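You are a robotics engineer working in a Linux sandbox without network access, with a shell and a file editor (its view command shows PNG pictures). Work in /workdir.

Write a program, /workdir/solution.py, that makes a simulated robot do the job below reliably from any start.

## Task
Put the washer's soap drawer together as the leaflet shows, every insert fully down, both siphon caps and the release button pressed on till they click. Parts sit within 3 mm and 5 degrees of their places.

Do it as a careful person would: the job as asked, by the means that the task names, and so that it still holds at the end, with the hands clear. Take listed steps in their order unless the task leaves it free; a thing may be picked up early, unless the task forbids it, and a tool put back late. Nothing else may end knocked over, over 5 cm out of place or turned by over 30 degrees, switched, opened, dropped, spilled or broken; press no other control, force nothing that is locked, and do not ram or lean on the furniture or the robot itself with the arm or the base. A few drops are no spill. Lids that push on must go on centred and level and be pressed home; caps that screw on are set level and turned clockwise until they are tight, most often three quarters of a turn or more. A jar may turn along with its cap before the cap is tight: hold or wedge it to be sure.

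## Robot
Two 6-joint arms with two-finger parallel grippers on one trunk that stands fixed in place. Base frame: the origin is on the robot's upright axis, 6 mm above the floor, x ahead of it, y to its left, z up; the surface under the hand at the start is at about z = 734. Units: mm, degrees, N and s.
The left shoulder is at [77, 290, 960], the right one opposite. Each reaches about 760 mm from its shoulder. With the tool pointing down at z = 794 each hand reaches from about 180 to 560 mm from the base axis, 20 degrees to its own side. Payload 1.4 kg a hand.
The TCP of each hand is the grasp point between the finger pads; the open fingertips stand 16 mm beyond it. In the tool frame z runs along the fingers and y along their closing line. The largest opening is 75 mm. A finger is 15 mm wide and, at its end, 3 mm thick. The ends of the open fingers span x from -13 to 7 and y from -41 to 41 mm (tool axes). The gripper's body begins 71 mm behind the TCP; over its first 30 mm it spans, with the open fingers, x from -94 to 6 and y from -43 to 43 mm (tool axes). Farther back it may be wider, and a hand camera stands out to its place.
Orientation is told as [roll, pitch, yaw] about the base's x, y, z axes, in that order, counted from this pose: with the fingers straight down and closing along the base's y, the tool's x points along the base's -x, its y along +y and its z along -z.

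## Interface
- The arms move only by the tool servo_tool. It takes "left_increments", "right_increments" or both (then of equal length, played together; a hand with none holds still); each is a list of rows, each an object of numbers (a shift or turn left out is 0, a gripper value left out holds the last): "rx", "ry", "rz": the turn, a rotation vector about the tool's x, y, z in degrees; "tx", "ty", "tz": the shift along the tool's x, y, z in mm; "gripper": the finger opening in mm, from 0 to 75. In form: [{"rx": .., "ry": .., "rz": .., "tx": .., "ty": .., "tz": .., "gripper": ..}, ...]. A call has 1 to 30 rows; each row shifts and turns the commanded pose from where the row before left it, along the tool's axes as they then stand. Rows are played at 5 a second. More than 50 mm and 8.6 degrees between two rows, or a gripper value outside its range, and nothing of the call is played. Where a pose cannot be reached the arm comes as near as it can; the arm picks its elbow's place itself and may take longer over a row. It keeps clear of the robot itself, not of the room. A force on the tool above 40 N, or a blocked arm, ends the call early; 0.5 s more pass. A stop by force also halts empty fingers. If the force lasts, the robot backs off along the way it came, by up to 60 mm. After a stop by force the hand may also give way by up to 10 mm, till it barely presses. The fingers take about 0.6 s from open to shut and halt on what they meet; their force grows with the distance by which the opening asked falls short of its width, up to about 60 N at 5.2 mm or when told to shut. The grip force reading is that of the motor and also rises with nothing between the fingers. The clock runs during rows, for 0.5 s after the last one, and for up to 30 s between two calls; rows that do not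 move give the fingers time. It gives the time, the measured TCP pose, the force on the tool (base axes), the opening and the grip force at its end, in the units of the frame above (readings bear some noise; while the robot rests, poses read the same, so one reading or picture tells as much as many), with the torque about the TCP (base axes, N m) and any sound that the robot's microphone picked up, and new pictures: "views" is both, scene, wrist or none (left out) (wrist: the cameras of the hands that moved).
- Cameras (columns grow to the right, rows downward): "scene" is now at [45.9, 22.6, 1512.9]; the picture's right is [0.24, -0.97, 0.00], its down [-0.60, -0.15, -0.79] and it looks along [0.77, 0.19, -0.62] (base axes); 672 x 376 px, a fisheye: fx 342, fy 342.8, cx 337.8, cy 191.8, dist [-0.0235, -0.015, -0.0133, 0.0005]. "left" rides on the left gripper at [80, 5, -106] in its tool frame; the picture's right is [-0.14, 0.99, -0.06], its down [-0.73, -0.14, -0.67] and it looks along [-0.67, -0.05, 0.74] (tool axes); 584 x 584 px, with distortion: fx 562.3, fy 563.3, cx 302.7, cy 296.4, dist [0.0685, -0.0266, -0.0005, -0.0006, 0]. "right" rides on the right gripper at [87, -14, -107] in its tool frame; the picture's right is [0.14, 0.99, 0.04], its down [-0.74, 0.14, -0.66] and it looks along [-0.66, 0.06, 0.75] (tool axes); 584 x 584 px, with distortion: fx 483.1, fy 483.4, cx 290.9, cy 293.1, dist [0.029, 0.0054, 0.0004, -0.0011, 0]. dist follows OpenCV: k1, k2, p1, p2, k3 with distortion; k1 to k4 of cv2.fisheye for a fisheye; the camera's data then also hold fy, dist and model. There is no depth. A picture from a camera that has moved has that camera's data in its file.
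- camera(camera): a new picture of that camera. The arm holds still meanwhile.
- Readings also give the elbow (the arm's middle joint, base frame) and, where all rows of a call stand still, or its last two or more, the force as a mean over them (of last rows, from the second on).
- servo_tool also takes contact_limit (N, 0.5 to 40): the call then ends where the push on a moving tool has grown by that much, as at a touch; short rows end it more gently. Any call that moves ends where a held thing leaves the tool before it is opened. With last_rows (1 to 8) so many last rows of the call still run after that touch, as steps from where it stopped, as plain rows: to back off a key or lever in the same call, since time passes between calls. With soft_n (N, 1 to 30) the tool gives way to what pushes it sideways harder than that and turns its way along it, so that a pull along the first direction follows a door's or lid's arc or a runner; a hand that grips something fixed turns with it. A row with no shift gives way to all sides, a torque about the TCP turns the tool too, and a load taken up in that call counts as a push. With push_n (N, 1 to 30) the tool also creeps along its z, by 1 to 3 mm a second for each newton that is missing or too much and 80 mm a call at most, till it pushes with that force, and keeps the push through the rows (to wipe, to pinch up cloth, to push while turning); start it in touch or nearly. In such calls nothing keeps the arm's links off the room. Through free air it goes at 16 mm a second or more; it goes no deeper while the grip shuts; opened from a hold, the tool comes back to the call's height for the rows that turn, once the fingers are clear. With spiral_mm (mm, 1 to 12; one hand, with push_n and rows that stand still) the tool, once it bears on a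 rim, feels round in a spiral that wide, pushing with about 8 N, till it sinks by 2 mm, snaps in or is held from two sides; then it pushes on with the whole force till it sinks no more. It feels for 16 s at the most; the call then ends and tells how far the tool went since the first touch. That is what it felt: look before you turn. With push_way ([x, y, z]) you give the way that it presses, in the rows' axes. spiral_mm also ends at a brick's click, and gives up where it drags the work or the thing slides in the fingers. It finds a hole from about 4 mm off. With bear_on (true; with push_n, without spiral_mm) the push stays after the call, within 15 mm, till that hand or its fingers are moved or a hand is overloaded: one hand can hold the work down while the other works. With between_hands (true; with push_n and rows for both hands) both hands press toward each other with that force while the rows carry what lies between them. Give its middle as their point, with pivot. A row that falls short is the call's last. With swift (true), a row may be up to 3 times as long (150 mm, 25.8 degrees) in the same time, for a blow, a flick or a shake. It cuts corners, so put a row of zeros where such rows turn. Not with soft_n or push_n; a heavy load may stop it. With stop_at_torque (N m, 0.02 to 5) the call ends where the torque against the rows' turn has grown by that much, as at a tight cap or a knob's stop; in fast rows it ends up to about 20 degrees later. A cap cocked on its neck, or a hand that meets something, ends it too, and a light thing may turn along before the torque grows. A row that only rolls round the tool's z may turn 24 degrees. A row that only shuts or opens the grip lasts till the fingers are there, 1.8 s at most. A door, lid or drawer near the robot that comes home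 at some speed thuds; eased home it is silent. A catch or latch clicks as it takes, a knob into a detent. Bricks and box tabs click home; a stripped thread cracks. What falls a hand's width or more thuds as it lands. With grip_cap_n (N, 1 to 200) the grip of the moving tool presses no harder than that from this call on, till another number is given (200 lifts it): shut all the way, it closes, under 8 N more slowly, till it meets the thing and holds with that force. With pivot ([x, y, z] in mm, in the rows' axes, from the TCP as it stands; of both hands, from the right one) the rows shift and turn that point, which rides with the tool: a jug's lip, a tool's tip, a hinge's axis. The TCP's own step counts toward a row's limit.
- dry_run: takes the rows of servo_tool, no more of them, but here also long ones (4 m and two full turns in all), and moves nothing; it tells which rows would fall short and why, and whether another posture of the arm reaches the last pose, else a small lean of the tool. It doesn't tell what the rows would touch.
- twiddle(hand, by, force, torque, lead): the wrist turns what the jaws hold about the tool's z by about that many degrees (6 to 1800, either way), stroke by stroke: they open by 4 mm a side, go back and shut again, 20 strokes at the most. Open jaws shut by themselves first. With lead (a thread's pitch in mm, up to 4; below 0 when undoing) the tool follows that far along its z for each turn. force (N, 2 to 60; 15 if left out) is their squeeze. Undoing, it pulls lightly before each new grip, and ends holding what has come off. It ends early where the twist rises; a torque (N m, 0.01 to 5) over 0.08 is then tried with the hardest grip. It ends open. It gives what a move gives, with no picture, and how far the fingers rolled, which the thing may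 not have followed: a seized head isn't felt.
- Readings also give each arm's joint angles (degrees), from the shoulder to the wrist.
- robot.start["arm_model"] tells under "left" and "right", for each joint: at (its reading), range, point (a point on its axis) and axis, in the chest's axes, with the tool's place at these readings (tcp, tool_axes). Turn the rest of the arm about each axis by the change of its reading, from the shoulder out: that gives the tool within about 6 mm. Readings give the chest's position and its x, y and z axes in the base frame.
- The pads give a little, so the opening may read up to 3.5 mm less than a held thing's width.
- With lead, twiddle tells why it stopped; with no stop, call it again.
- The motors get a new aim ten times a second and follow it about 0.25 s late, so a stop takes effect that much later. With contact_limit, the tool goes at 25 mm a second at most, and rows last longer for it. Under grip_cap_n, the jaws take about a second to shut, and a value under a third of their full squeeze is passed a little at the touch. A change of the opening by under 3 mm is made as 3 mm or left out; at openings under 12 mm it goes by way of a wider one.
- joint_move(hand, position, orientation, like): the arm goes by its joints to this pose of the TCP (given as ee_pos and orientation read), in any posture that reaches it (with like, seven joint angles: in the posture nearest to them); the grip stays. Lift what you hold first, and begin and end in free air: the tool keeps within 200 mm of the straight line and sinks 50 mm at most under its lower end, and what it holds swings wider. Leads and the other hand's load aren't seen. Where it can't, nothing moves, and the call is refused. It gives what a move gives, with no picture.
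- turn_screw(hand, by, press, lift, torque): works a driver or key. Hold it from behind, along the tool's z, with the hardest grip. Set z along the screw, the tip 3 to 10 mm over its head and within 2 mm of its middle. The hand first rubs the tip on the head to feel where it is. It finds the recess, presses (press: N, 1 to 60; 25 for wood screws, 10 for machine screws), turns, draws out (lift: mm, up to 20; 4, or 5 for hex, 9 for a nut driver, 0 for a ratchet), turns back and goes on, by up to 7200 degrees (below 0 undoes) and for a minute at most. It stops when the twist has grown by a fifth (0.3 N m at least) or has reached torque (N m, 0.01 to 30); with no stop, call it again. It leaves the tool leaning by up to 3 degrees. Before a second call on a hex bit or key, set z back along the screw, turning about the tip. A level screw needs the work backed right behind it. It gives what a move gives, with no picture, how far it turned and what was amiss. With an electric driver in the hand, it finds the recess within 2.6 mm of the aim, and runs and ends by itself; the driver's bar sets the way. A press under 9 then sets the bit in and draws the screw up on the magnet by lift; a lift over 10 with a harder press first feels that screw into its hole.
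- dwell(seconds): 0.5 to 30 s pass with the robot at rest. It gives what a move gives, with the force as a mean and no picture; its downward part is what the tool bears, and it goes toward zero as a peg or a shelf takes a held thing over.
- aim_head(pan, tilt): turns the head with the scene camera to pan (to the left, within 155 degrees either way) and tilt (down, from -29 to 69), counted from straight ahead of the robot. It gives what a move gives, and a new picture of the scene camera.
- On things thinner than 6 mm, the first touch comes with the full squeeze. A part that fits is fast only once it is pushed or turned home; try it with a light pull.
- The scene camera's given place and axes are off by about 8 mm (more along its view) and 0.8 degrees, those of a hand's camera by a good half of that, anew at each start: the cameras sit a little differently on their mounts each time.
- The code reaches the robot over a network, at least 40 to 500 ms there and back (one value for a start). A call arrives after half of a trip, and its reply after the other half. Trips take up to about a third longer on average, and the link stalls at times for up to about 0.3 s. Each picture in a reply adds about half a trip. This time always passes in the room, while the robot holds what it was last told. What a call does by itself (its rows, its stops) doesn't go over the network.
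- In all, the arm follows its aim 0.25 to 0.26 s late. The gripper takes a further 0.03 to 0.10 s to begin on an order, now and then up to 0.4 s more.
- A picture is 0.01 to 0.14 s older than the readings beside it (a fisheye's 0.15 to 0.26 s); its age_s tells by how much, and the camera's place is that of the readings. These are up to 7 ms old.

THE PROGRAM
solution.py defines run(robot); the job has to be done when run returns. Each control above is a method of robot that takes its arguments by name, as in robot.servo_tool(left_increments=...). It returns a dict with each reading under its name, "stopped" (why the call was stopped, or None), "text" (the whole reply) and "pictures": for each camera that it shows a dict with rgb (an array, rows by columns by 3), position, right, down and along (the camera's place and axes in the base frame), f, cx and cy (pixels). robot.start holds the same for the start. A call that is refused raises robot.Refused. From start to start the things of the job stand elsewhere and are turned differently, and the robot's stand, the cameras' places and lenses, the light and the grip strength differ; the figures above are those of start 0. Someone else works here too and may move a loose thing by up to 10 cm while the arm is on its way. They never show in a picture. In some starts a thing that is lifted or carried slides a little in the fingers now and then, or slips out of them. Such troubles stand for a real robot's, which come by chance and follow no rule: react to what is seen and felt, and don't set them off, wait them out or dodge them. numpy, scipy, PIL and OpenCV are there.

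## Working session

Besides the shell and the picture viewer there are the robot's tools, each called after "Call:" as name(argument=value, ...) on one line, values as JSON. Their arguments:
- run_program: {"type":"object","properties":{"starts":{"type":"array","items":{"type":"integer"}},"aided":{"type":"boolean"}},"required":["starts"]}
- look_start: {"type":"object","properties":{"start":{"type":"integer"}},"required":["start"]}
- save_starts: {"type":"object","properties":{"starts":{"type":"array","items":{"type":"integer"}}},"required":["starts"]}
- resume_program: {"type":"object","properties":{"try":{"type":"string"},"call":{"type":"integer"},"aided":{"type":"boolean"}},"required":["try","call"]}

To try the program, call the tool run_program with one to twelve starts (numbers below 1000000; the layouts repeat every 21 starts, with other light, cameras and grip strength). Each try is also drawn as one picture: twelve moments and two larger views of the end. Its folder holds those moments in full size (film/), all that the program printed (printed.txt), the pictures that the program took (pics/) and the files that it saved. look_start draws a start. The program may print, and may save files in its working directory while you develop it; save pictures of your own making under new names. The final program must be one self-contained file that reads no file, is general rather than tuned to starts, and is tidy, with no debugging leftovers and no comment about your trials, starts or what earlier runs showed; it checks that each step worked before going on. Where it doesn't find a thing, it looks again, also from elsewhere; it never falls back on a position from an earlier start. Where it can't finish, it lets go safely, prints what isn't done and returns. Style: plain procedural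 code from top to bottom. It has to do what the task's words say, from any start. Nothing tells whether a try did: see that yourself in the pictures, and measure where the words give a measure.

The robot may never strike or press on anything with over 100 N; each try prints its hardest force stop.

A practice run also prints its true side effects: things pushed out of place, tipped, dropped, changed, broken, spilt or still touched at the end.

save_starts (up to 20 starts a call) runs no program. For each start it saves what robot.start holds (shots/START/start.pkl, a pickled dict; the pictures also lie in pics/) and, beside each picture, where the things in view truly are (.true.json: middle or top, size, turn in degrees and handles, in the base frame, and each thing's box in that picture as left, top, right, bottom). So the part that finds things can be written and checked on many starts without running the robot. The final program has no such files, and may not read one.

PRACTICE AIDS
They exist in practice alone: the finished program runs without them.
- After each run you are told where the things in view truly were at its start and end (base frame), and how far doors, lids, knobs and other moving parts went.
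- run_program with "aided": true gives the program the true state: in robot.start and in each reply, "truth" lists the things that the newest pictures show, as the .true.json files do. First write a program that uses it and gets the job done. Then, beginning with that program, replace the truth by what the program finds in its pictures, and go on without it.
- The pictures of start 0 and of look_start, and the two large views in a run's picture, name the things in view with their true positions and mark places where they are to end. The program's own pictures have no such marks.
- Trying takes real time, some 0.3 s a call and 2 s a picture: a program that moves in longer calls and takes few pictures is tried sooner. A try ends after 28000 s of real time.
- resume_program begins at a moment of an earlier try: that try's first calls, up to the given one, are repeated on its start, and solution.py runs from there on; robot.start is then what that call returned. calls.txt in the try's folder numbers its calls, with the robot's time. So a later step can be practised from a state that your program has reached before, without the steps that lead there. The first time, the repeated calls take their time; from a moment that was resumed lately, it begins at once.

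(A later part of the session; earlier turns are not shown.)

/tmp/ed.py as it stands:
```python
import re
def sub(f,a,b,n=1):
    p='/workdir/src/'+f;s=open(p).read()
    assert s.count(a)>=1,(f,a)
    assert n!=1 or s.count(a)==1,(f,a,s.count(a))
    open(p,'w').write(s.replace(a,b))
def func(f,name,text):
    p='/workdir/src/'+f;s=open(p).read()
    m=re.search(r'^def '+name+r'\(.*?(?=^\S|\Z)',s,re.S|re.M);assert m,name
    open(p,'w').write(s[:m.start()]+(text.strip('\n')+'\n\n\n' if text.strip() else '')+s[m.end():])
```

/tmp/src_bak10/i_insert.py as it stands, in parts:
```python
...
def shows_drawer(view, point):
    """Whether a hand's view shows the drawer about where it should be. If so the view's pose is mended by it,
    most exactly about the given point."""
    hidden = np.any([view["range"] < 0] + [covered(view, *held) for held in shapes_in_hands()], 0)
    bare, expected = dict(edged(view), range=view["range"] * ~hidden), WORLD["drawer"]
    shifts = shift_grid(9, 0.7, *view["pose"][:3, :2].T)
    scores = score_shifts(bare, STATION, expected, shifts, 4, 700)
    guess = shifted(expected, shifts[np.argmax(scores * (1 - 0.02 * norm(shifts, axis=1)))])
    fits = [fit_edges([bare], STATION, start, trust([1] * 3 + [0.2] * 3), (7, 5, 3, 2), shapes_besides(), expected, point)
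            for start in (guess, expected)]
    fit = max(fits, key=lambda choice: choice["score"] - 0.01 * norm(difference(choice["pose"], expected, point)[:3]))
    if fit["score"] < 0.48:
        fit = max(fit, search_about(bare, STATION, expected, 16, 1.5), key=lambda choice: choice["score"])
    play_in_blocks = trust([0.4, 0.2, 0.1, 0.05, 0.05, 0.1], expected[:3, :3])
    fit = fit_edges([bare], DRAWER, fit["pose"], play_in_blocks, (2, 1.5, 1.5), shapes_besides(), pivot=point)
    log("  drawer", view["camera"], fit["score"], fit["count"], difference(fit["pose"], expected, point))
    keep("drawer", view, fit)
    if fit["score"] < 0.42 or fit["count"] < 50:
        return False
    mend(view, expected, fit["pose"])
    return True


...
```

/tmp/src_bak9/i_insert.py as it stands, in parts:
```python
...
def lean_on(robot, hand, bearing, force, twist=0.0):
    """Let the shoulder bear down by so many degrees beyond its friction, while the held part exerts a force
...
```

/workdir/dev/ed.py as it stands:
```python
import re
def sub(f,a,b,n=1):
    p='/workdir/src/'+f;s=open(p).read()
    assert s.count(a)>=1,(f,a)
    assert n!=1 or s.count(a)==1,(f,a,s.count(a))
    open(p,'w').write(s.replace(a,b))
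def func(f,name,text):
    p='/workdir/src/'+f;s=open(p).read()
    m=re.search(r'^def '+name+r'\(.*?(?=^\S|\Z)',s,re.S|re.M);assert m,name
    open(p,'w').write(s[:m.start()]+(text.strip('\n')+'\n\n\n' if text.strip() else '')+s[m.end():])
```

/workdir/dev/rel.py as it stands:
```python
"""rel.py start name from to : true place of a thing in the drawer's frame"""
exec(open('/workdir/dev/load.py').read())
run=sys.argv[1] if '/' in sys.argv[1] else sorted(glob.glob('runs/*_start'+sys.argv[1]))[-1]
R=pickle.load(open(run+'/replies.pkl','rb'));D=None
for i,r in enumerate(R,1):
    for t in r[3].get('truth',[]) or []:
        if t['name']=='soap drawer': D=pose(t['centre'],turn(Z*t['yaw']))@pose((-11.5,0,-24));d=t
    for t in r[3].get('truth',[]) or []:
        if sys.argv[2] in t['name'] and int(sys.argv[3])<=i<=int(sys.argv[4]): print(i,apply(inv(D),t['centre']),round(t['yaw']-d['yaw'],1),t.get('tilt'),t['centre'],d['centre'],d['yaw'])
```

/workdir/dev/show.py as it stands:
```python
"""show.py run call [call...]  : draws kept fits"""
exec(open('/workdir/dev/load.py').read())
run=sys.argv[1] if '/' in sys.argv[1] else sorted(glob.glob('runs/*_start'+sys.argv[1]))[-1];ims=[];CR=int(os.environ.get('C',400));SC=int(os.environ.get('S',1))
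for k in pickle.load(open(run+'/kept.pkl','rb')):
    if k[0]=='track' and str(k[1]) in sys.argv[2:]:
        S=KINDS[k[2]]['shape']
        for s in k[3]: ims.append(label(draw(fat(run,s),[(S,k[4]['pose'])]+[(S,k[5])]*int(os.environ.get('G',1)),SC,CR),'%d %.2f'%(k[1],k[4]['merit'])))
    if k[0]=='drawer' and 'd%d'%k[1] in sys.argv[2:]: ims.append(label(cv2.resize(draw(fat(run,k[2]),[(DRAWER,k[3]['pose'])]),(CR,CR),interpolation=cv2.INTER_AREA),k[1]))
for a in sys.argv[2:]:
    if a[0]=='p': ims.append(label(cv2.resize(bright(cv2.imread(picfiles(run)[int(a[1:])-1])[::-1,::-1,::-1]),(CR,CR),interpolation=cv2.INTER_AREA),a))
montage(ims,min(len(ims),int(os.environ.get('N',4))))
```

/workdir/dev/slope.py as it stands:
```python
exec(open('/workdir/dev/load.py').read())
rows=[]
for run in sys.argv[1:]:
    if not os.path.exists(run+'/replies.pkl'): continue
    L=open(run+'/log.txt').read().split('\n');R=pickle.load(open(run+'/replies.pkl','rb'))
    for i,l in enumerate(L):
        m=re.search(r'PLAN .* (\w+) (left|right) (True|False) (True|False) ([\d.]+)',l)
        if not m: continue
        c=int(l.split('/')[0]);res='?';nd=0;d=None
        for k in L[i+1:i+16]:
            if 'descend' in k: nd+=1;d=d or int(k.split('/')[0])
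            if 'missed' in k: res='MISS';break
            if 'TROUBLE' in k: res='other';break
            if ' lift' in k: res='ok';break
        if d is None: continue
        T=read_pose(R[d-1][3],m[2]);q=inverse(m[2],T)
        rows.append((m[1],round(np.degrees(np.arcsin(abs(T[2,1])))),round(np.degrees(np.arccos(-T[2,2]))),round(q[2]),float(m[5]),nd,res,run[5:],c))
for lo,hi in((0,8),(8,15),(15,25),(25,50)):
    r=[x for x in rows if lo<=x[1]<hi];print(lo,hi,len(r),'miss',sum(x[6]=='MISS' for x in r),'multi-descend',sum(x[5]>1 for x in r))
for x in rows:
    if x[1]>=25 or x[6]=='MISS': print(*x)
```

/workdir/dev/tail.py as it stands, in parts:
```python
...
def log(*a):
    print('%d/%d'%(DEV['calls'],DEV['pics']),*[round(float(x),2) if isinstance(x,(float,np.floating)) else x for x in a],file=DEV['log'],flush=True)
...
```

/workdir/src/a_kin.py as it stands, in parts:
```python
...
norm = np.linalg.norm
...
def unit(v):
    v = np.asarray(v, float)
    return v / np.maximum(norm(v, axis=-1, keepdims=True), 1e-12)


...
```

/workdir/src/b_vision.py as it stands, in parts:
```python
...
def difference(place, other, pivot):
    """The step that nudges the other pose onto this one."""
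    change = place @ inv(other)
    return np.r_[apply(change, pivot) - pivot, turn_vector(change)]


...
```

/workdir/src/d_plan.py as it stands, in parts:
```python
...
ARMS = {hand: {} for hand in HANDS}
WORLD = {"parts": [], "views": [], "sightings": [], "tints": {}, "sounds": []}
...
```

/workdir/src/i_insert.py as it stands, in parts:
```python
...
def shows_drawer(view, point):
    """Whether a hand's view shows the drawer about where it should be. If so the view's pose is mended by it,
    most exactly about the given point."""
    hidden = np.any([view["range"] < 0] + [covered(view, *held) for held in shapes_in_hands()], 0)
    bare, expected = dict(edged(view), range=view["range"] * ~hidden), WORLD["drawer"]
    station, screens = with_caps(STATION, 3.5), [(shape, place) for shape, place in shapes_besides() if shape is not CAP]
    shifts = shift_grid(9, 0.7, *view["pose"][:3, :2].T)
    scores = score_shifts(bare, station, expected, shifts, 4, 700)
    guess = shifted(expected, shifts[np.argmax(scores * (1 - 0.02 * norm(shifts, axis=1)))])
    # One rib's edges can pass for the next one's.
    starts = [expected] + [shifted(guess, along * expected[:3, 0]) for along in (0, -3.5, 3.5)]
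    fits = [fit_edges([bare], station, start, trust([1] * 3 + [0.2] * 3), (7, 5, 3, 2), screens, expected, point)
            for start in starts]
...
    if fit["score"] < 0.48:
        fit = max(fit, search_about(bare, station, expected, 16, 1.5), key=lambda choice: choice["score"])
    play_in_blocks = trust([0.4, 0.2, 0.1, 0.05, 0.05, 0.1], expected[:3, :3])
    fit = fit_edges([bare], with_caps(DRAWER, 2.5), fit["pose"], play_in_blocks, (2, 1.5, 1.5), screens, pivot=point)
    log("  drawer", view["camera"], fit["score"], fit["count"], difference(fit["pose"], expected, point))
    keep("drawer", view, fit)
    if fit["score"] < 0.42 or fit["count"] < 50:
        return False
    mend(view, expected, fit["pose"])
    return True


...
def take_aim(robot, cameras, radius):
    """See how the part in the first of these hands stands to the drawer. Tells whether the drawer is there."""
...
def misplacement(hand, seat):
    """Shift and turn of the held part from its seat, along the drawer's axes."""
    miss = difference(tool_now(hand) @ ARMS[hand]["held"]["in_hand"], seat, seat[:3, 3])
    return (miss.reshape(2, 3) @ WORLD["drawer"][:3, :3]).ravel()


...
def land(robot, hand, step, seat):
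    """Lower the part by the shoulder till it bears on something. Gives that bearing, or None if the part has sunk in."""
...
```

```bash
cd /workdir && python - <<'EOF'
exec(open('dev/ed.py').read())
sub('i_insert.py','''    fit = max(fits, key=lambda choice: choice["score"] - 0.01 * norm(difference(choice["pose"], expected, point)[:3]))
''','''    doubts = [0.35 + 0.003 * norm(difference(fit["pose"], expected, point)[:3]) for fit in fits]
    fit = fits[np.argmax([(fit["score"] - doubt) * fit["count"] for fit, doubt in zip(fits, doubts)])]
''')
EOF
(V=1 K=divider,grille,strainer O=/tmp/rd1.pkl timeout 560 python dev/rd.py runs/034_start401[1-9] runs/032_start2031 > /tmp/o1.txt & V=1 K=cap,button,panel O=/tmp/rd2.pkl timeout 560 python dev/rd.py runs/034_start401[1-9] > /tmp/o2.txt; wait); cut -c1-170 /tmp/o1.txt | tail -30; echo; cut -c1-170 /tmp/o2.txt | tail -12
```

```text
034_start4015 299 divider 305 0.64 0.64 [-3.7  0.5 -1.9] [-0.6  0.4 -1.8] -3.7:0.69 -0.6:0.69 2.3:0.64 -3.7:0.69
034_start4015 302 divider 305 0.65 0.63 [-3.5 -0.2 -2.4] [-0.5 -0.5 -2.2] -3.5:0.70 -3.5:0.70 -0.4:0.69 -6.8:0.69
034_start4015 311 divider 304 0.61 0.63 [-3.9  0.  -1.4] [-0.9 -2.4 -0.1] -3.9:0.60 -3.9:0.61 -0.8:0.68 -7.0:0.58
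034_start4015 318 divider 288 0.65 0.63 [-3.1  0.4 -1.7] [-0.1 -2.6 -0.1] -3.0:0.63 -0.1:0.67 2.8:0.58 -3.1:0.63
034_start4015 324 divider 290 0.64 0.63 [-3.3  0.4 -1.7] [-0.3 -2.6 -0.1] -3.3:0.63 -0.3:0.68 2.5:0.56 -3.3:0.62
034_start4015 330 divider 289 0.64 0.63 [-3.2  0.4 -1.8] [-0.2 -3.   0.1] -3.2:0.62 -0.2:0.67 2.6:0.57 -3.2:0.62
034_start4015 340 divider 281 0.62 0.62 [-3.8  1.1 -1.9] [-0.7  0.9 -1.7] -3.8:0.68 -3.8:0.68 -0.7:0.68 -6.9:0.68
034_start4015 344 divider 277 0.64 0.64 [-3.6  0.  -1.9] [-0.5 -0.  -1.9] -3.6:0.70 -3.6:0.70 -0.5:0.70 -6.8:0.70
034_start4015 356 divider 296 0.66 0.60 [-3.9  0.4 -2.3] [-0.9 -3.4 -0.2] -3.9:0.49 -0.9:0.65 2.0:0.59 -3.9:0.63
034_start4015 362 divider 329 0.65 0.59 [-0.3  0.6 -0.9] [-0.3 -3.3  1.2] -0.2:0.64 -0.2:0.64 2.9:0.59 -3.3:0.63
034_start4015 368 divider 287 0.66 0.60 [-3.2  0.5 -2.3] [-0.2 -1.7 -1.1] -3.1:0.64 -0.2:0.65 2.9:0.59 -3.1:0.64
034_start4015 374 divider 321 0.66 0.59 [-0.1  0.8 -1.1] [-0.2 -2.5  0.7] -0.1:0.64 -0.1:0.64 2.8:0.59 -3.1:0.63
034_start4015 398 divider 336 0.58 0.60 [3.  1.  1.4] [-0.2 -3.1  3.7] -0.1:0.62 3.0:0.61 6.8:0.59 -0.1:0.64
034_start4015 407 divider 303 0.65 0.63 [1.  0.9 0.2] [ 0.3 -6.1  3.9] 0.9:0.65 0.3:0.67 3.7:0.63 -2.2:0.62
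034_start4015 420 divider 265 0.65 0.59 [ 0.4 -0.8  0.2] [-0.2 -6.8  3.4] -0.2:0.63 2.5:0.60 5.2:0.57 -0.1:0.65
034_start4016 257 divider 381 0.68 0.69 [-3.7  0.8 -0.5] [-0.3  0.5 -0.3] -0.4:0.55 -0.4:0.68 2.9:0.59 -3.7:0.64
034_start4016 261 divider 365 0.67 0.69 [-3.5  0.8 -0.6] [-0.4  0.1 -0.1] -3.6:0.63 -0.4:0.67 2.6:0.57 -3.6:0.63
034_start4016 267 divider 390 0.66 0.67 [-3.2 -0.3 -1.1] [ 0.  -0.5 -1. ] -3.2:0.45 0.0:0.66 3.1:0.57 -3.2:0.60
034_start4016 274 divider 395 0.66 0.68 [-4.   0.4 -0.9] [-0.9  0.1 -0.8] -4.0:0.61 -0.9:0.68 2.1:0.58 -4.0:0.61
034_start4016 281 divider 390 0.66 0.69 [-3.7  0.4 -0.9] [-0.6 -0.  -0.7] -3.7:0.61 -0.6:0.68 2.3:0.58 -3.7:0.61
034_start4016 287 divider 394 0.67 0.69 [-3.6 -0.7 -1.3] [-0.5 -1.3 -0.9] -3.6:0.61 -0.5:0.69 2.6:0.59 -3.6:0.61
034_start4016 301 divider 375 0.69 0.69 [-3.3  0.2 -1.3] [-0.2 -0.3 -0.9] -3.3:0.66 -3.3:0.66 -0.2:0.68 -6.8:0.63
034_start4018 262 divider 416 0.57 0.62 [-2.9 -0.6  1.2] [ 0.2 -1.5  1.6] -1.8:0.38 0.1:0.60 0.1:0.60 -2.7:0.53
034_start4018 267 divider 429 0.59 0.62 [-3.3  0.   1.3] [-0.  -1.3  2. ] -3.2:0.54 -0.1:0.60 2.9:0.55 -3.1:0.54
034_start4018 279 divider 412 0.58 0.62 [-3.3 -0.1  1.3] [-0.2 -1.5  2. ] -2.2:0.54 -0.2:0.61 2.4:0.56 -3.3:0.55
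034_start4019 279 divider 282 0.62 0.63 [-0.2  0.3 -0.2] [-3.3  0.3 -0.2] -0.3:0.55 -3.4:0.71 0.2:0.72 -5.3:0.69
032_start2031 371 grille 463 0.50 0.62 [-3.3  0.5  0.3] [-0.4  0.3  0.2] -3.3:0.59 -3.3:0.59 -0.4:0.68 -6.0:0.53
192 mean [-0.39  0.19 -0.25 -0.11 -0.11 -0.1 ] sd [1.19 0.55 0.81 0.51 1.09 0.93]

034_start4015 691 panel 314 0.58 0.62 [-2.3  1.5 -0.6] [-0.8 -0.4  1.8] -2.0:0.58 -0.9:0.65 2.1:0.46 -4.2:0.52
034_start4015 695 panel 266 0.58 0.53 [-2.6  2.2 -0.3] [-2.6  2.2 -0.3] -2.5:0.58 -1.8:0.57 0.8:0.50 -3.5:0.54
111 mean [-0.21 -0.04 -0.12 -0.14 -0.1  -0.04] sd [0.63 0.82 0.57 0.56 0.81 0.63]
```

```bash
cd /workdir && python dev/rel.py runs/034_start4016 grille 360 547 | cut -c1-42 | awk '{k=$2$3$4$5$6$7$8; if (k!=p) print; p=k}' | head -50; ls runs/034_start4015/state* runs/034_start4016/state* | xargs -n1 basename | tr '\n' ' '; grep checkpoint runs/034_start4015/log.txt runs/034_start4016/log.txt | grep "divider\|grille"
```

```text
360 [54.5 32.4 65. ] -1.0 3 [532.0, -117.0
361 [54.4 31.4 65. ] -1.0 3 [531.0, -117.0
362 [55.3 30.3 59. ] -1.0 2 [530.0, -118.0
363 [54.3 30.4 59. ] -1.0 2 [530.0, -117.0
369 [54.4 31.4 59. ] -1.0 2 [531.0, -117.0
378 [54.5 32.4 59. ] -1.0 2 [532.0, -117.0
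381 [54.4 31.4 59. ] -2.0 2 [531.0, -117.0
386 [54.5 32.4 59. ] -1.0 2 [532.0, -117.0
389 [54.5 32.4 60. ] -1.0 1 [532.0, -117.0
391 [53.6 33.5 60. ] -1.0 1 [533.0, -116.0
393 [53.6 33.5 77. ] -1.0 1 [533.0, -116.0
394 [54.  27.4 69. ] -1.0 2 [527.0, -117.0
398 [53.2 29.5 63. ] -1.0 2 [529.0, -116.0
401 [55.3 30.3 63. ] -1.0 2 [530.0, -118.0
402 [56.3 30.2 64. ] -1.0 2 [530.0, -119.0
403 [56.4 31.2 64. ] -1.0 3 [531.0, -119.0
404 [56.4 31.2 59. ] -1.0 2 [531.0, -119.0
408 [55.4 31.3 59. ] -1.0 2 [531.0, -118.0
409 [53.4 31.5 59. ] -1.0 2 [531.0, -116.0
413 [52.4 31.6 59. ] -1.0 2 [531.0, -115.0
414 [53.4 31.5 59. ] -1.0 2 [531.0, -116.0
420 [53.5 32.5 59. ] -1.0 2 [532.0, -116.0
434 [53.5 32.5 77. ] -1.0 2 [532.0, -116.0
435 [53.  26.5 70. ] -1.0 2 [526.0, -116.0
436 [53.1 27.5 70. ] -1.0 2 [527.0, -116.0
439 [55.1 28.3 63. ] -1.0 2 [528.0, -118.0
440 [54.4 31.4 65. ] -1.0 3 [531.0, -117.0
444 [53.6 33.5 66. ] -1.0 3 [533.0, -116.0
445 [55.6 33.3 66. ] -1.0 3 [533.0, -118.0
446 [56.4 31.2 59. ] -1.0 2 [531.0, -119.0
447 [56.4 31.2 58. ] -1.0 2 [531.0, -119.0
453 [56.3 30.2 59. ] -1.0 2 [530.0, -119.0
464 [56.2 29.2 59. ] -1.0 1 [529.0, -119.0
473 [55.4 31.3 77. ] -1.0 1 [531.0, -118.0
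474 [54.2 29.4 70. ] -1.0 2 [529.0, -117.0
475 [54.2 29.4 70. ] -1.0 3 [529.0, -117.0
478 [53.5 32.5 65. ] -1.0 3 [532.0, -116.0
482 [54.5 32.4 65. ] -1.0 3 [532.0, -117.0
483 [55.4 31.3 59. ] -1.0 2 [531.0, -118.0
487 [56.3 30.2 59. ] 0.0 2 [530.0, -119.0,
488 [56.3 30.2 59. ] -1.0 2 [530.0, -119.0
507 [56.2 29.2 59. ] -1.0 2 [529.0, -119.0
510 [56.2 29.2 76. ] -1.0 1 [529.0, -119.0
511 [57.  26.1 70. ] -1.0 2 [526.0, -120.0
515 [53.4 31.5 66. ] -1.0 3 [531.0, -116.0
518 [53.5 32.5 67. ] -1.0 3 [532.0, -116.0
519 [54.3 30.4 59. ] -1.0 2 [530.0, -117.0
526 [56.3 30.2 58. ] -1.0 2 [530.0, -119.0
532 [56.2 29.2 59. ] -1.0 2 [529.0, -119.0
544 [56.2 29.2 58. ] -1.0 2 [529.0, -119.0
state_0029.pkl state_0053.pkl state_0088.pkl state_0108.pkl state_0145.pkl state_0166.pkl state_0189.pkl state_0194.pkl state_0219.pkl state_0242.pkl state_0283.pkl state_0457.pkl state_0499.pkl state_0537.pkl state_0578.pkl state_0597.pkl state_0619.pkl state_0656.pkl state_0676.pkl state_0029.pkl state_0048.pkl state_0081.pkl state_0105.pkl state_0141.pkl state_0169.pkl state_0204.pkl state_0240.pkl state_0328.pkl state_0556.pkl state_0600.pkl state_0644.pkl state_0687.pkl state_0721.pkl state_0731.pkl runs/034_start4015/log.txt:283/56 checkpoint divider
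runs/034_start4015/log.txt:457/100 checkpoint grille
runs/034_start4016/log.txt:240/47 checkpoint divider
runs/034_start4016/log.txt:328/69 checkpoint grille
runs/034_start4016/log.txt:556/132 checkpoint grille
```

```bash
cd /workdir && awk -F/ '($1>=456 && $1<=473) || ($1>=524 && $1<=547)' runs/034_start4016/log.txt | grep -v "registered\|drawer" | cut -c1-100; S=3 C=750 N=2 G=0 python dev/show.py runs/034_start4016 $(awk -F/ '$1>=538 && $1<=544 && /in hand/ {print $1}' runs/034_start4016/log.txt | head -1)
```

```text
456/103   feel 2.5 [ 0.5  1.4 -1.2  1.8 -0.1 -0.4] [-3.4 -1.2  5.2]
457/103   feel 3.7 [ 0.3  0.7 -1.4  1.7 -0.2 -0.3] [-0.8 -0.4  5.2]
458/103   feel 4.9 [ 0.3 -0.6 -1.5  1.3 -0.2 -0.5] [-0.8 -1.7  5.5]
459/103   land 1.1 [-0.   1.  -0.4  1.6 -0.1 -0.6] [-2.9 -1.1  4. ]
461/105 in hand 2 0.77 732 [ 0.7  0.1 -2.4 -0.2 -0.2  0.1]
461/105   on rim [ 0.3  1.2 -0.5  1.8 -0.1 -0.8]
462/105   feel 2.5 [ 0.7  0.7 -0.9  1.7 -0.2 -0.7] [-1.9 -2.5  4.8]
463/105   feel 3.7 [ 0.8  0.1 -1.1  1.5 -0.3 -0.7] [-1.9 -2.6  4.1]
464/105   feel 4.9 [ 1.3 -1.2 -1.3  1.  -0.6 -0.7] [-1.2 -1.2  4.8]
465/105   land 1.1 [ 0.8  0.5 -0.1  1.2 -0.3 -0.8] [-4.1 -1.4  4.3]
467/107 in hand 2 0.76 737 [ 0.6  0.1 -2.3 -0.2 -0.3  0.1]
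467/107   on rim [ 0.5  0.5 -0.1  1.2 -0.4 -0.8]
468/107   feel 2.5 [ 0.7  0.2 -0.4  1.1 -0.5 -0.6] [-3.4 -1.3  4.1]
469/107   feel 3.7 [ 0.9 -0.2 -0.7  1.  -0.6 -0.5] [-1.1 -0.2  4.3]
470/107   feel 4.9 [ 0.9 -1.4 -1.   0.5 -0.8 -0.5] [-0.5 -1.3  5.6]
471/107   land 1.1 [ 0.6  0.7  0.1  0.9 -0.5 -0.7] [-5.  -1.8  4. ]
473/107 lift [ 0.4  0.  -2.2]
524/125   feel 2.5 [ 0.2  2.4 -0.8  2.1  0.5 -0.5] [-2.9 -1.4  5.4]
525/125   feel 3.7 [ 0.8  1.9 -0.9  2.1  0.3 -0.4] [-2.   0.5  6.1]
526/125   feel 4.9 [ 3.   0.7 -1.5  1.9 -0.4 -0.3] [-2.5 -0.3  5.4]
527/125   land 1.1 [ 1.3  1.7 -0.7  2.  -0.1 -0.3] [-3.7 -1.2  3.4]
529/127 in hand 2 0.78 738 [ 0.7  0.1 -2.4 -0.1 -0.6  0.1]
529/127   on rim [ 0.2  1.5 -0.7  2.2 -0.1 -0.4]
530/127   feel 2.5 [-0.6  0.7 -0.9  2.1 -0.2 -0.2] [-1.7 -0.9  3.4]
531/127   feel 3.7 [-0.7  0.2 -1.2  2.  -0.1 -0.2] [-0.2  0.2  4.7]
532/127   feel 4.9 [-0.9 -0.8 -1.4  1.7 -0.2 -0.3] [-1.1 -0.9  5.4]
533/127   land 1.1 [-1.5  0.4 -0.5  2.  -0.1 -0.3] [-4.6 -1.3  3.7]
535/129 in hand 2 0.76 737 [ 0.6  0.1 -2.3 -0.2 -0.7  0.1]
535/129   on rim [ 0.2  1.  -0.6  2.  -0.1 -0.3]
536/129   feel 2.5 [ 0.7  0.7 -1.   1.9 -0.1 -0.3] [-1.6 -0.6  4.1]
537/129   feel 3.7 [ 1.6  0.3 -1.4  1.8 -0.2 -0.3] [-2.2 -0.3  4.5]
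538/129   feel 4.9 [ 2.1  0.1 -1.7  1.7 -0.3 -0.3] [ 0.2 -0.5  7.1]
539/129   land 1.1 [ 1.2  1.4 -0.8  2.  -0.1 -0.4] [-4.1 -1.5  3.8]
541/131 in hand 2 0.75 744 [ 0.6  0.1 -2.3 -0.2 -0.8  0.1]
541/131   on rim [ 0.2  1.  -0.7  2.  -0.1 -0.4]
542/131   feel 2.5 [ 0.3  0.4 -0.7  1.9 -0.2 -0.3] [-1.8 -1.3  4.8]
543/131   feel 3.7 [ 0.6  0.  -1.   1.7 -0.2 -0.4] [-1.7 -0.7  4.6]
544/131   feel 4.9 [ 1.  -0.7 -1.6  1.6 -0.3 -0.3] [-0.2  0.3  5.9]
545/131   land 1.1 [ 0.1  0.6 -0.6  1.9 -0.1 -0.4] [-2.8 -1.2  3.9]
547/131 lift [-0.6 -0.8 -3.2]
547/131 TROUBLE the grille does not go in
```

View /tmp/m.png

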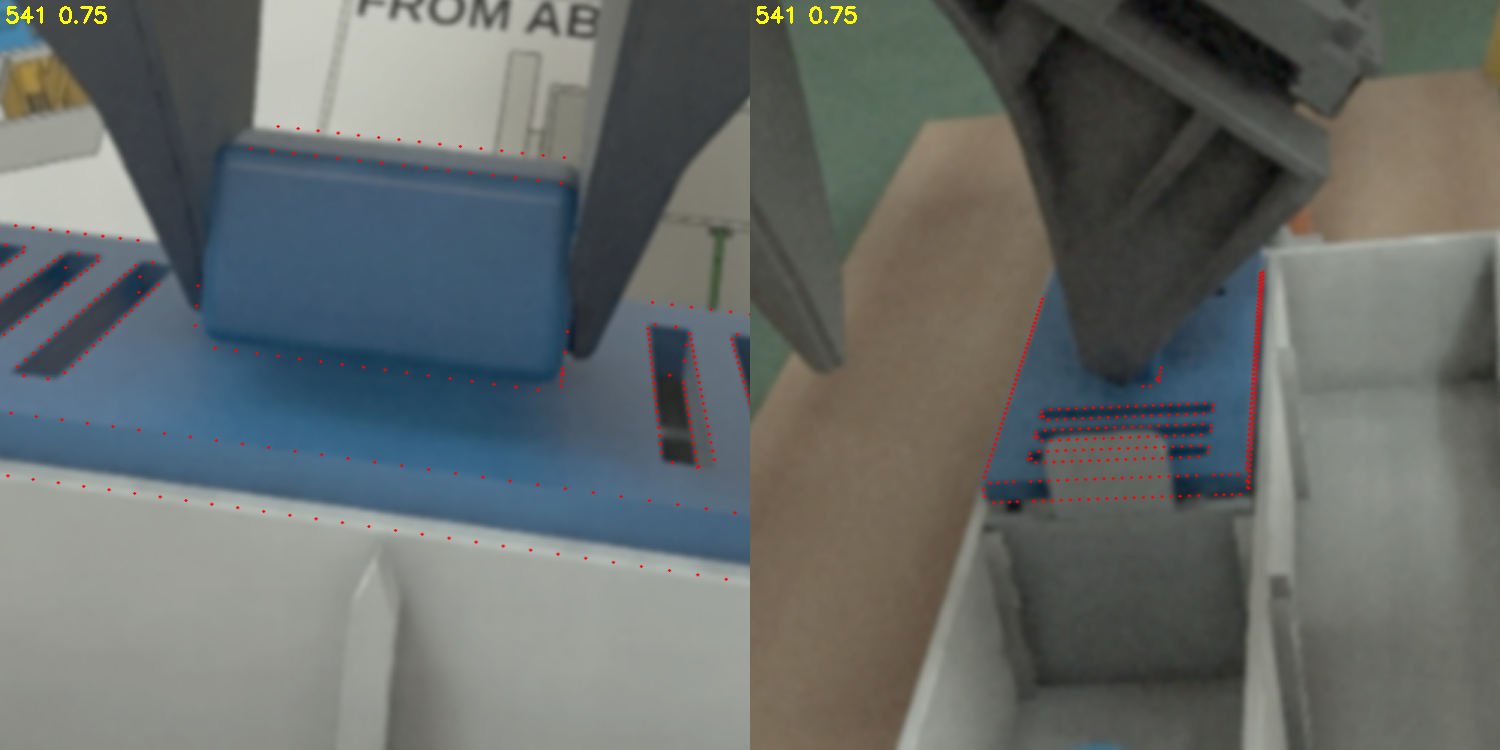

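```bash
cd /workdir && python - <<'EOF'
exec(open('dev/ed.py').read())
func('i_insert.py','feel_in','''
def feel_in(robot, cameras, step, seat):
    """Land the part on the mouth of its seat. While it sits on the rim, see where it is, and push it the way
    it has to go, harder till it slides. Tells whether it has sunk into its seat."""
    hand, depth, guides, limit = cameras[0], step["mouth"] - step["seat"][2], list(step["guides"]), 5.0
    for looks_left in range(3 + len(guides), -1, -1):
        bearing = land(robot, hand, step, seat)
        if bearing is None or not looks_left or not take_aim(robot, cameras, 3):
            break
        start = now = misplacement(hand, seat)
        entered = start[2] < depth and not step["snaps"]
        way = (guides[0] if entered else step["landing"]) - start[:2]
        guides = guides[1:] or guides if entered else guides
        log("  on rim", start - (0, 0, depth, 0, 0, 0))
        if norm(way) > 7 + norm(step["landing"]) * 1.3 or abs(start[5]) > 2.5 and not step["snaps"]:
            break
        for force in np.arange(2.5, limit, 1.2) if entered else (1.3, 1.9, 2.6, 3.4, 4.3):
            # No block holds the drawer against a push towards its front.
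            push = np.maximum(unit(way) * force, (-5, -force))
            twist = 0 if step["snaps"] else np.clip(1.4 * (step["tilt"][2] - now[5]), -1.2, 1.2)
            lean_on(robot, hand, bearing, WORLD["drawer"][:3, :2] @ push - 2 * Z, twist)
            now = misplacement(hand, seat)
            log("  feel", force, now - (0, 0, depth, 0, 0, 0), ARMS[hand]["force"])
            if start[2] - now[2] > 2.5 or (now - start)[:2] @ unit(way) > norm(way) + 0.5 + force / 2:
                break
        limit += 1.2 * (entered and step["kind"] != "panel")
    return bearing is None and norm(misplacement(hand, seat)[:2]) < 4.5
''')
EOF
cat dev/miss.py | head -30; grep -n "PLAN\|TROUBLE\|TRIAL\|#" runs/036_start6052/log.txt | cut -c1-150 | tail -14; cat runs/036_start6052/printed.txt | tail -8 | cut -c1-200
```

```text
"""miss.py run:call ... : cap truth and log during a take"""
exec(open('/workdir/dev/load.py').read())
for a in sys.argv[1:]:
    run,c=a.split(':');run='runs/'+run.replace('_','_start');c=int(c);R=pickle.load(open(run+'/replies.pkl','rb'));L=open(run+'/log.txt').read().split('\n')
    l=[l for l in L if l.startswith('%d/'%c) and 'PLAN' in l][0];print(a,l[l.index('PLAN'):]);h=re.search('left|right',l)[0]
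    P=np.array(re.findall(r'\[([-\d. ]+)\]',l)[0].split(),float);last=None
    for i in range(c+2,min(c+30,len(R))):
        T=[t for t in R[i-1][3].get('truth') or [] if t['name']==NAME[l.split(' '+h)[0].split()[-1]]];s=''
        if T:
            t=min(T,key=lambda t:norm(t['centre']-P));now=(*t['centre'],t['yaw'],t['tilt'])
            if now!=last: s=str(np.array(now));last=now
        ls=[re.sub(r'\s+',' ',x.split(' ',1)[1]) for x in L if x.startswith('%d/'%i) and re.search('descend|sloping|gripped|take|regis',x)]
        if s or ls: print('  ',i,'gap',R[i-1][3].get(h+'_finger_gap'),s,*ls)
        if any('gripped' in x for x in ls): break
45:31/14 PLAN first siphon cap cap left False False 42.0 [668.5 186.8 754.8] w16 o42 sk0 sl25 el-0
60:62/17 PLAN first siphon cap cap left False False 42.0 [669.8 190.1 754.9] w16 o42 sk0 sl25 el-5
75:93/20 PLAN first siphon cap cap left False False 42.0 [670.5 192.5 754.7] w16 o42 sk0 sl25 el-5
90:123/23 PLAN first siphon cap cap left False False 42.0 [674.  193.5 755. ] w16 o42 sk0 sl25 el-5
98:145/24 TROUBLE the fingers missed the cap
106:149/26 PLAN first siphon cap cap left False False 42.0 [744.9 173.4 742.9] w16 o42 sk28 sl25 el-44
112:166/27 TROUBLE the fingers missed the cap
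['w16 o42 sk0 sl25 el-0 OK', 'w16 o42 sk0 sl25 el-5 OK', 'w16 o42 sk0 sl25 el-5 OK', 'w16 o42 sk0 sl25 el-5', 'the fingers missed the', 'w16 o42 sk28 sl25 el-44', 'the fingers missed the', 'noplan']
calls 168 pics 28 sim 352 real 454 wait 255 mem 243
```

```bash
cd /workdir && python dev/miss.py 036_6052:93 036_6052:123 036_6052:149 036_6047:$(grep PLAN runs/036_start6047/log.txt | head -1 | cut -d/ -f1) | cut -c1-170; cat dev/x_f.py
```

```text
036_6052:93 PLAN first siphon cap cap left False False 42.0 [670.5 192.5 754.7] w16 o42 sk0 sl25 el-5
   95 gap None [663. 230. 753.  -5.  89.]  registered 0.58 45 [-1. 1. 1.8 0.1 0.1 0.1] take cap 0.67 116 [-0.5 2. 0.1 0. -0. -0.5]
   99 gap 42.0   descend [-1. -2.4 3.8] 2.17
   107 gap 21.1 [665. 230. 753.  -5.  90.]  sloping 1 [-3.5 -1.1 5.4] -0.68 [-7.4 0.5 3.7]
   108 gap 21.1 [664. 229. 753.  -5.  89.]  sloping 2 [-3. -0.8 5.2] -0.33 [-2.9 0.8 4.5]
   109 gap 21.1 [674. 228. 752. 166.  90.]  sloping 3 [ 5.4 -2.3 5.9] 7.71 [-7.6 1.2 2.2]
   110 gap 14.4 [676. 228. 751. 163.  90.] gripped 14.4 [10. -2.3 6.1 -0.3 -3.8 0.1]
036_6052:123 PLAN first siphon cap cap left False False 42.0 [674.  193.5 755. ] w16 o42 sk0 sl25 el-5
   125 gap None [667. 231. 753. 170.  89.]  registered 0.53 45 [-1. 1.5 1.4 0.1 0.1 0.1] take cap 0.63 123 [-0.8 2. 0.1 0. 0. -0.5]
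   128 gap 41.4   descend [-4.3 -1.6 3.9] 1.73
   139 gap 21.7 [669. 230. 753. 173.  90.]
   140 gap 21.7   sloping 1 [-3.5 0.1 6. ] -0.62 [-8.3 1.7 5. ]
   141 gap 21.7   sloping 2 [-3.4 0.5 6.5] -0.39 [-10.3 0.3 5.3]
   142 gap 21.5 [ 721.  212.  741. -175.   90.]  sloping 3 [ 5.5 -1. 7.3] 8.16 [-9.1 0.6 2.5]
   143 gap 0.0 [ 730.  212.  741. -175.   89.] gripped 0.0 [ 9.4 -1.8 8.8 1. -3.3 0.2]
036_6052:149 PLAN first siphon cap cap left False False 42.0 [744.9 173.4 742.9] w16 o42 sk28 sl25 el-44
   151 gap None [ 730.  212.  741. -175.   89.]  registered 0.8 36 [ 0.7 -0.1 0.6 0.2 -0. -0.3] take cap 0.61 98 [-2.4 -2.7 3.5 0.1 0. 0.7]
   154 gap 42.0   descend [ 2.3 -0.4 3.8] 0
   163 gap 21.1 [ 731.  212.  741. -175.   89.]  sloping 1 [-0.3 -0. 5.6] 2.14 [-7.9 0.4 3.2]
   164 gap 0.0 [771. 220. 741.  16.  89.] gripped 0.0 [ 3.4 0.2 6.6 0.6 -2.3 0.4]
036_6047:31 PLAN first siphon cap cap left False False 42.0 [697.4  86.5 746.4] w16 o42 sk28 sl30 el-38
   33 gap None [ 691.   96.  748. -148.   89.]  registered 0.47 74 [ 0.6 0.5 1.4 -0.1 0.2 -0. ] take cap 0.65 98 [-0.6 -0.9 1.5 0.1 0.1 0.3]
   37 gap 41.9   descend [ 2.1 -0.5 5.6] 2.37
   45 gap 20.8 [ 691.   96.  748. -149.   89.]
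   46 gap 20.8   sloping 1 [-6.7 0. 6.4] -2.57 [-7. 1.9 4.5]
   47 gap 20.8   sloping 2 [-3.8 0.9 6.5] 0.03 [-9.1 2.4 4.6]
   48 gap 20.8 [ 702.  101.  749. -151.   90.]  sloping 3 [5. 3.8 8.7] 8.93 [-4.4 0.1 2.6]
   49 gap 0.0 [ 751.  118.  749. -160.   89.] gripped 0.0 [13.5 4.9 17.1 -0.1 -5. 1. ]
def run(robot):
    get_bearings(robot);survey(robot);find_parts(robot)
    part=max([p for p in WORLD['parts'] if p['kind']=='cap'],key=lambda p:min(norm(p['pose'][:2,3]-(60,300*s)) for s in(1,-1)));res=[]
    for i in range(6):
        try:
            if part['pose'] is None: search_for(robot,part)
            if not inspect(robot,part): raise lose(part)
            m=plan_move(part,STEPS[0])
            if not m: res.append('noplan');break
            g=grip_table(m['hand'],'cap');T=m['start']@g[0][m['grip']]
            res.append('w%d o%d sk%.0f sl%.0f el%.0f'%(g[1][m['grip']],m['opening'],angle_between(m['start'][:3,2],part['pose'][:3,2]),np.degrees(np.arcsin(abs(T[2,1]))),np.degrees(np.arcsin(T[2,0]))))
            log("PLAN","first siphon cap","cap",m["hand"],m["final"],False,m["opening"],m["start"][:3,3],res[-1])
            take(robot,part,m);res[-1]+=' OK'
            set_down(robot,m['hand'],m['start'])
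        except Trouble as e: log('TROUBLE',e);res.append(str(e)[:22])
    print(res)
```

```bash
cd /workdir && cat dev/tk3.py; python dev/slope.py runs/03[0-6]_* 2>&1 | tail -20 | cut -c1-200
```

```text
exec(open('/workdir/dev/load.py').read())
for run in sys.argv[1:]:
    load(run,0);p=max([p for p in WORLD['parts'] if p['kind']=='cap'],key=lambda p:min(norm(p['pose'][:2,3]-(60,300*s)) for s in(1,-1)))
    print(run,'cap',apply(p['pose'],14*Z),'%.0f'%azimuth_of(p['pose'][:3,2]),'board',apply(inv(WORLD['board'])@p['pose'],14*Z))
    place=levelled('cap',p['pose']);pivot=apply(place,14*Z);rows=[]
    for sk in (0,-14,14,-28,28,-42,42):
        S=nudged(place,np.r_[0,0,0,0,0,sk],pivot)@FINE_TURNS
        for h in HANDS:
            g,w,_=grip_table(h,'cap');c=grip_costs(h,'cap',S,obstacles_besides(p),30,26,.3)
            for i,j in np.argwhere(np.isfinite(c)):
                T=S[i]@g[j];rows.append((abs(np.degrees(np.arcsin(T[2,1]))),c[i,j]-200/26*T[2,1]**2,sk,h,w[j],T))
    for lo,hi in((0,7),(7,17),(17,27),(27,50)):
        for mx in (14,28,42):
            r=[x for x in rows if lo<=x[0]<hi and mx-14<max(abs(x[2]),1)<=mx]
            if r: x=min(r,key=lambda x:x[1]);print('  slope %2.0f cost %.1f skew %d %s w %d'%x[:5],'tilt %.0f'%np.degrees(np.arccos(-x[5][2,2])),inverse(x[3],x[5]).round())
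cap 31 53 50 42.0 1 MISS 036_start6047 31
cap 36 59 45 42.0 1 ok 036_start6047 55
cap 35 62 48 42.0 1 ok 036_start6047 86
cap 36 62 47 42.0 1 ok 036_start6047 115
cap 36 63 46 42.0 1 ok 036_start6047 145
cap 36 62 43 42.0 1 ok 036_start6047 172
cap 21 22 48 42.0 1 MISS 036_start6052 123
cap 23 52 47 42.0 1 MISS 036_start6052 149
cap 36 44 40 42.0 1 ok 036_start6056 33
cap 35 42 41 42.0 1 ok 036_start6056 61
cap 34 42 45 42.0 1 ok 036_start6056 92
cap 30 46 39 42.0 1 ok 036_start6056 121
cap 29 46 41 34.0 1 ok 036_start6056 151
cap 31 41 40 34.0 1 ok 036_start6056 183
cap 31 52 51 42.0 1 ok 036_start6068 31
cap 30 56 51 42.0 1 ok 036_start6068 62
cap 30 52 48 42.0 1 ok 036_start6068 88
cap 35 55 53 42.0 1 ok 036_start6068 114
cap 31 56 52 42.0 1 ok 036_start6068 147
cap 30 57 53 42.0 1 ok 036_start6068 180
```

```bash
cd /workdir && python dev/tk3.py runs/036_start6052 runs/036_start6047 runs/036_start6056 runs/036_start6031 runs/036_start6026 | cut -c1-120; grep -h "PLAN" runs/036_*/log.txt | awk '{print $(NF-4),$(NF-2),$(NF-1),$NF}' | sort | uniq -c | sort -k4 | cut -c1-50 | paste - - -
```

```text
      1 w16 sk0 sl20 el-23	      1 w16 sk0 sl20 el-28	      1 w16 sk0 sl25 el-0
      2 w16 sk0 sl25 el-14	      1 w16 sk0 sl25 el-23	      2 w16 sk0 sl25 el-31
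      1 w16 sk0 sl25 el-4	      1 w16 sk28 sl25 el-44	      3 w16 sk0 sl25 el-5
      1 w16 sk0 sl25 el-9	      2 w16 sk0 sl30 el-21	      1 w16 sk0 sl30 el-22
      1 w16 sk0 sl30 el-38	      3 w16 sk28 sl30 el-38	      2 w16 sk0 sl30 el-42
      4 w16 sk14 sl30 el-42	      1 w16 sk0 sl30 el4	      1 w16 sk0 sl35 el-35
      2 w16 sk14 sl35 el-39	      4 w16 sk0 sl35 el-42	Traceback (most recent call last):
  File "/workdir/dev/tk3.py", line 3, in <module>
    load(run,0);p=max([p for p in WORLD['parts'] if p['kind']=='cap'],key=lambda p:min(norm(p['pose'][:2,3]-(60,300*s)) for s in(1,-1)))
    ~~~~^^^^^^^
  File "<string>", line 16, in load
IndexError: list index out of range
```

```bash
cd /workdir && for d in runs/03[0-4]_*; do n=${d##*start}; l=$((n%21)); if [[ $l == 4 || $l == 5 || $l == 8 || $l == 20 ]] && ls $d/state* >/dev/null 2>&1; then echo -n "$d($l) "; fi; done; echo; python dev/tk3.py runs/034_start4015 runs/034_start4016 runs/034_start4019 runs/034_start2036 | cut -c1-120
```

```text
runs/031_start2020(4) runs/031_start2021(5) runs/031_start2024(8) runs/031_start2036(20) runs/032_start2020(4) runs/032_start2036(20) runs/034_start2036(20) runs/034_start4015(4) runs/034_start4016(5) runs/034_start4019(8) 
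runs/034_start4015 cap [671.5 199.9 765.2] 84 board [-264.1  150.5    8.4]
  slope  5 cost 4.4 skew 28 left w 16 tilt 50 [ -0.  76.  38.  38. -44. -59.]
  slope  5 cost 1.5 skew 42 left w 16 tilt 45 [ -3.  67.  56.  23. -31. -43.]
  slope 15 cost 2.1 skew 28 left w 16 tilt 42 [ -4.  67.  54.  27. -30. -61.]
  slope 10 cost 1.4 skew 42 left w 16 tilt 41 [ -5.  66.  57.  23. -24. -45.]
  slope 20 cost 3.6 skew 14 left w 16 tilt 22 [ -3.  72.  43.  43.  -6. 100.]
  slope 20 cost 2.6 skew 28 left w 16 tilt 36 [ -8.  66.  55.  27. -17. -61.]
  slope 20 cost 2.4 skew 42 left w 16 tilt 36 [-10.  65.  58.  22.  -8. -48.]
  slope 30 cost 5.4 skew 0 left w 16 tilt 30 [-3. 66. 58. 26. -7. 87.]
  slope 30 cost 5.8 skew 28 left w 16 tilt 33 [-14.  66.  57.  24.   4. -60.]
  slope 30 cost 6.0 skew 42 left w 16 tilt 36 [-14.  66.  57.  22.   8. -48.]
runs/034_start4016 cap [ 676.9 -307.2  765.1] -93 board [254.6 156.4   7.8]
  slope  0 cost 2.6 skew 14 right w 28 tilt 40 [-2. 64. 61. 16.  9. 11.]
  slope  0 cost 2.7 skew 28 right w 28 tilt 45 [-5. 63. 64. 12. 21. 22.]
  slope  5 cost 1.6 skew -42 right w 16 tilt 45 [-7. 67. 56. 23. 31. 45.]
  slope 15 cost 2.5 skew -28 right w 16 tilt 42 [-6. 67. 55. 27. 30. 62.]
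  slope 10 cost 1.6 skew -42 right w 16 tilt 41 [-5. 65. 57. 23. 24. 46.]
  slope 25 cost 3.4 skew -14 right w 16 tilt 25 [  -4.   66.   55.   34.   -6. -102.]
  slope 20 cost 3.0 skew -28 right w 16 tilt 35 [-2. 65. 56. 27. 17. 62.]
  slope 20 cost 2.8 skew -42 right w 16 tilt 35 [-0. 64. 60. 22.  9. 48.]
  slope 30 cost 5.5 skew 0 right w 16 tilt 30 [ -6.  64.  61.  25.   1. -87.]
  slope 30 cost 6.2 skew -28 right w 16 tilt 33 [ 4. 65. 59. 23. -3. 61.]
  slope 30 cost 6.4 skew -42 right w 16 tilt 35 [ 4. 65. 59. 21. -8. 49.]
runs/034_start4019 cap [ 713.6 -201.9  747.1] -69 board [-13.1 209.5  -4.3]
  slope 25 cost 7.0 skew 14 right w 16 tilt 46 [ 12.  78.  41.  24. -28. -67.]
  slope 25 cost 5.7 skew -42 right w 16 tilt 50 [ 3. 74. 51. 14. 31. 64.]
  slope 30 cost 7.7 skew 14 right w 16 tilt 45 [ 10.  74.  50.  16. -21. -68.]
  slope 30 cost 8.5 skew -28 right w 16 tilt 30 [   5.   78.   38.   33.   -1. -100.]
  slope 30 cost 7.5 skew -42 right w 16 tilt 41 [ 8. 73. 50. 17. 13. 64.]
runs/034_start2036 cap [695.5  98.2 754.3] 122 board [-176.   210.7   -3.8]
  slope 35 cost 9.5 skew -28 left w 16 tilt 35 [-17.  74.  47.  26.  12. 108.]
  slope 35 cost 10.7 skew -42 left w 16 tilt 40 [-17.  74.  45.  23. -16. -84.]
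```

```bash
cd /workdir && cat > dev/sc.py <<'EOF'
import re,sys,glob
for d in sorted(sum([glob.glob('runs/%s_*'%p) for p in sys.argv[1:]],[])):
    s=None
    for l in open(d+'/log.txt'):
        v=[[float(x) for x in m.split()] for m in re.findall(r'\[([-\d. ]+)\]',l)]
        if ' PLAN ' in l:
            if s: print(s)
            s=d[-4:]+' '+' '.join(l.split()[-3:])+' |'
        elif s and 'sloping' in l: s+=' %.1f/%.1f'%(float(l.split(']')[1].split()[0]),v[0][2])
        elif s and 'gripped' in l: s+=' | gap %s x%.0f z%.0f'%(l.split()[2],v[0][0],v[0][2])
        elif s and 'in hand' in l: s+=' | inz %.1f'%v[0][2]
    if s: print(s)
EOF
python dev/sc.py 036
```

```text
6026 sk28 sl30 el-38 | -2.5/6.3 1.6/6.5 | gap 13.7 x2 z8 | inz 8.7
6026 sk0 sl30 el4 | -2.4/4.3 2.4/4.8 | gap 13.7 x-0 z5 | inz 6.3
6026 sk0 sl30 el-42 | -1.5/5.8 3.4/5.8 | gap 13.7 x2 z5 | inz 4.6
6026 sk14 sl30 el-42 | 0.2/6.4 5.4/6.4 | gap 13.7 x6 z9 | inz 7.5 | inz 10.7
6026 sk14 sl30 el-42 | 2.2/7.0 | gap 13.7 x-1 z8 | inz 7.2
6026 sk14 sl35 el-39 | -0.2/7.2 4.0/7.6 | gap 13.7 x4 z11 | inz 7.9 | inz 11.7
6031 sk0 sl25 el-4 | -3.6/6.4 1.2/7.1 | gap 14.6 x-1 z7 | inz 7.9
6031 sk0 sl25 el-9 | -0.8/7.1 2.5/7.5 | gap 14.6 x3 z8 | inz 9.0 | inz 19.0
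6031 sk0 sl25 el-14 | -0.8/7.6 4.9/8.0 | gap 14.6 x4 z9 | inz 9.5 | inz 14.8
6031 sk0 sl25 el-14 | -1.1/7.5 6.9/8.6 | gap 14.8 x4 z9 | inz 9.3 | inz 12.8
6031 sk0 sl20 el-23 | -3.0/7.6 4.8/8.9 | gap 15.1 x3 z9 | inz 6.8 | inz 8.5
6031 sk0 sl20 el-28 | -2.4/7.3 1.1/7.6 | gap 14.8 x-1 z7 | inz 5.2
6047 sk28 sl30 el-38 | -2.6/6.4 0.0/6.5 8.9/8.7 | gap 0.0 x14 z17
6047 sk14 sl35 el-39 | -1.1/7.0 1.5/7.1 | gap 13.5 x-3 z8 | inz 7.2
6047 sk0 sl35 el-42 | -1.9/6.5 1.4/6.9 | gap 13.9 x-4 z7 | inz 7.5
6047 sk0 sl35 el-42 | -1.6/7.6 0.8/7.6 7.9/8.0 | gap 13.9 x1 z8 | inz 10.0
6047 sk0 sl35 el-42 | -0.8/6.6 3.1/6.7 | gap 13.5 x-2 z6 | inz 4.1
6047 sk0 sl35 el-42 | -1.8/6.8 0.5/6.7 6.9/7.1 | gap 13.9 x1 z7 | inz 9.6
6052 sk0 sl25 el-0 | -3.3/4.5 -2.9/4.9 8.8/6.5 | gap 15.0 x9 z8 | inz 7.1
6052 sk0 sl25 el-5 | -2.1/5.9 -1.6/6.0 1.6/6.3 | gap 15.0 x6 z7 | inz 5.5
6052 sk0 sl25 el-5 | -0.7/5.4 -0.3/5.2 7.7/5.9 | gap 14.4 x10 z6 | inz 7.9
6052 sk0 sl25 el-5 | -0.6/6.0 -0.4/6.5 8.2/7.3 | gap 0.0 x9 z9
6052 sk28 sl25 el-44 | 2.1/5.6 | gap 0.0 x3 z7
6056 sk0 sl30 el-22 | -2.8/6.5 0.9/7.0 4.7/7.2 | gap 13.9 x1 z7 | inz 7.2
6056 sk0 sl30 el-21 | -2.1/7.3 2.5/7.9 | gap 14.2 x-1 z8 | inz 10.1 | inz 12.7
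6056 sk0 sl30 el-21 | -3.2/7.6 2.3/8.4 | gap 13.9 x-1 z9 | inz 7.2
6056 sk0 sl25 el-31 | -2.2/6.1 1.2/6.4 | gap 14.5 x3 z8 | inz 6.5
6056 sk0 sl25 el-31 | -1.3/6.6 4.1/7.1 | gap 13.9 x2 z7 | inz 6.7
6056 sk0 sl25 el-23 | -2.6/7.2 1.3/7.7 | gap 14.5 x1 z9 | inz 7.4
6068 sk28 sl30 el-38 | -2.0/6.2 2.0/6.6 | gap 13.7 x2 z8 | inz 8.8
6068 sk0 sl30 el-42 | -2.2/7.3 -0.1/7.3 8.1/9.0 | gap 13.4 x5 z10 | inz 9.7
6068 sk0 sl30 el-38 | -1.9/7.6 1.5/7.7 | gap 13.7 x-2 z8 | inz 6.1
6068 sk0 sl35 el-35 | -0.7/7.3 3.8/7.7 | gap 13.7 x1 z7 | inz 9.2
6068 sk14 sl30 el-42 | -1.2/6.5 3.7/6.9 | gap 14.1 x2 z7 | inz 9.0
6068 sk14 sl30 el-42 | -1.0/6.7 4.3/7.4 | gap 13.7 x3 z9 | inz 8.6
```

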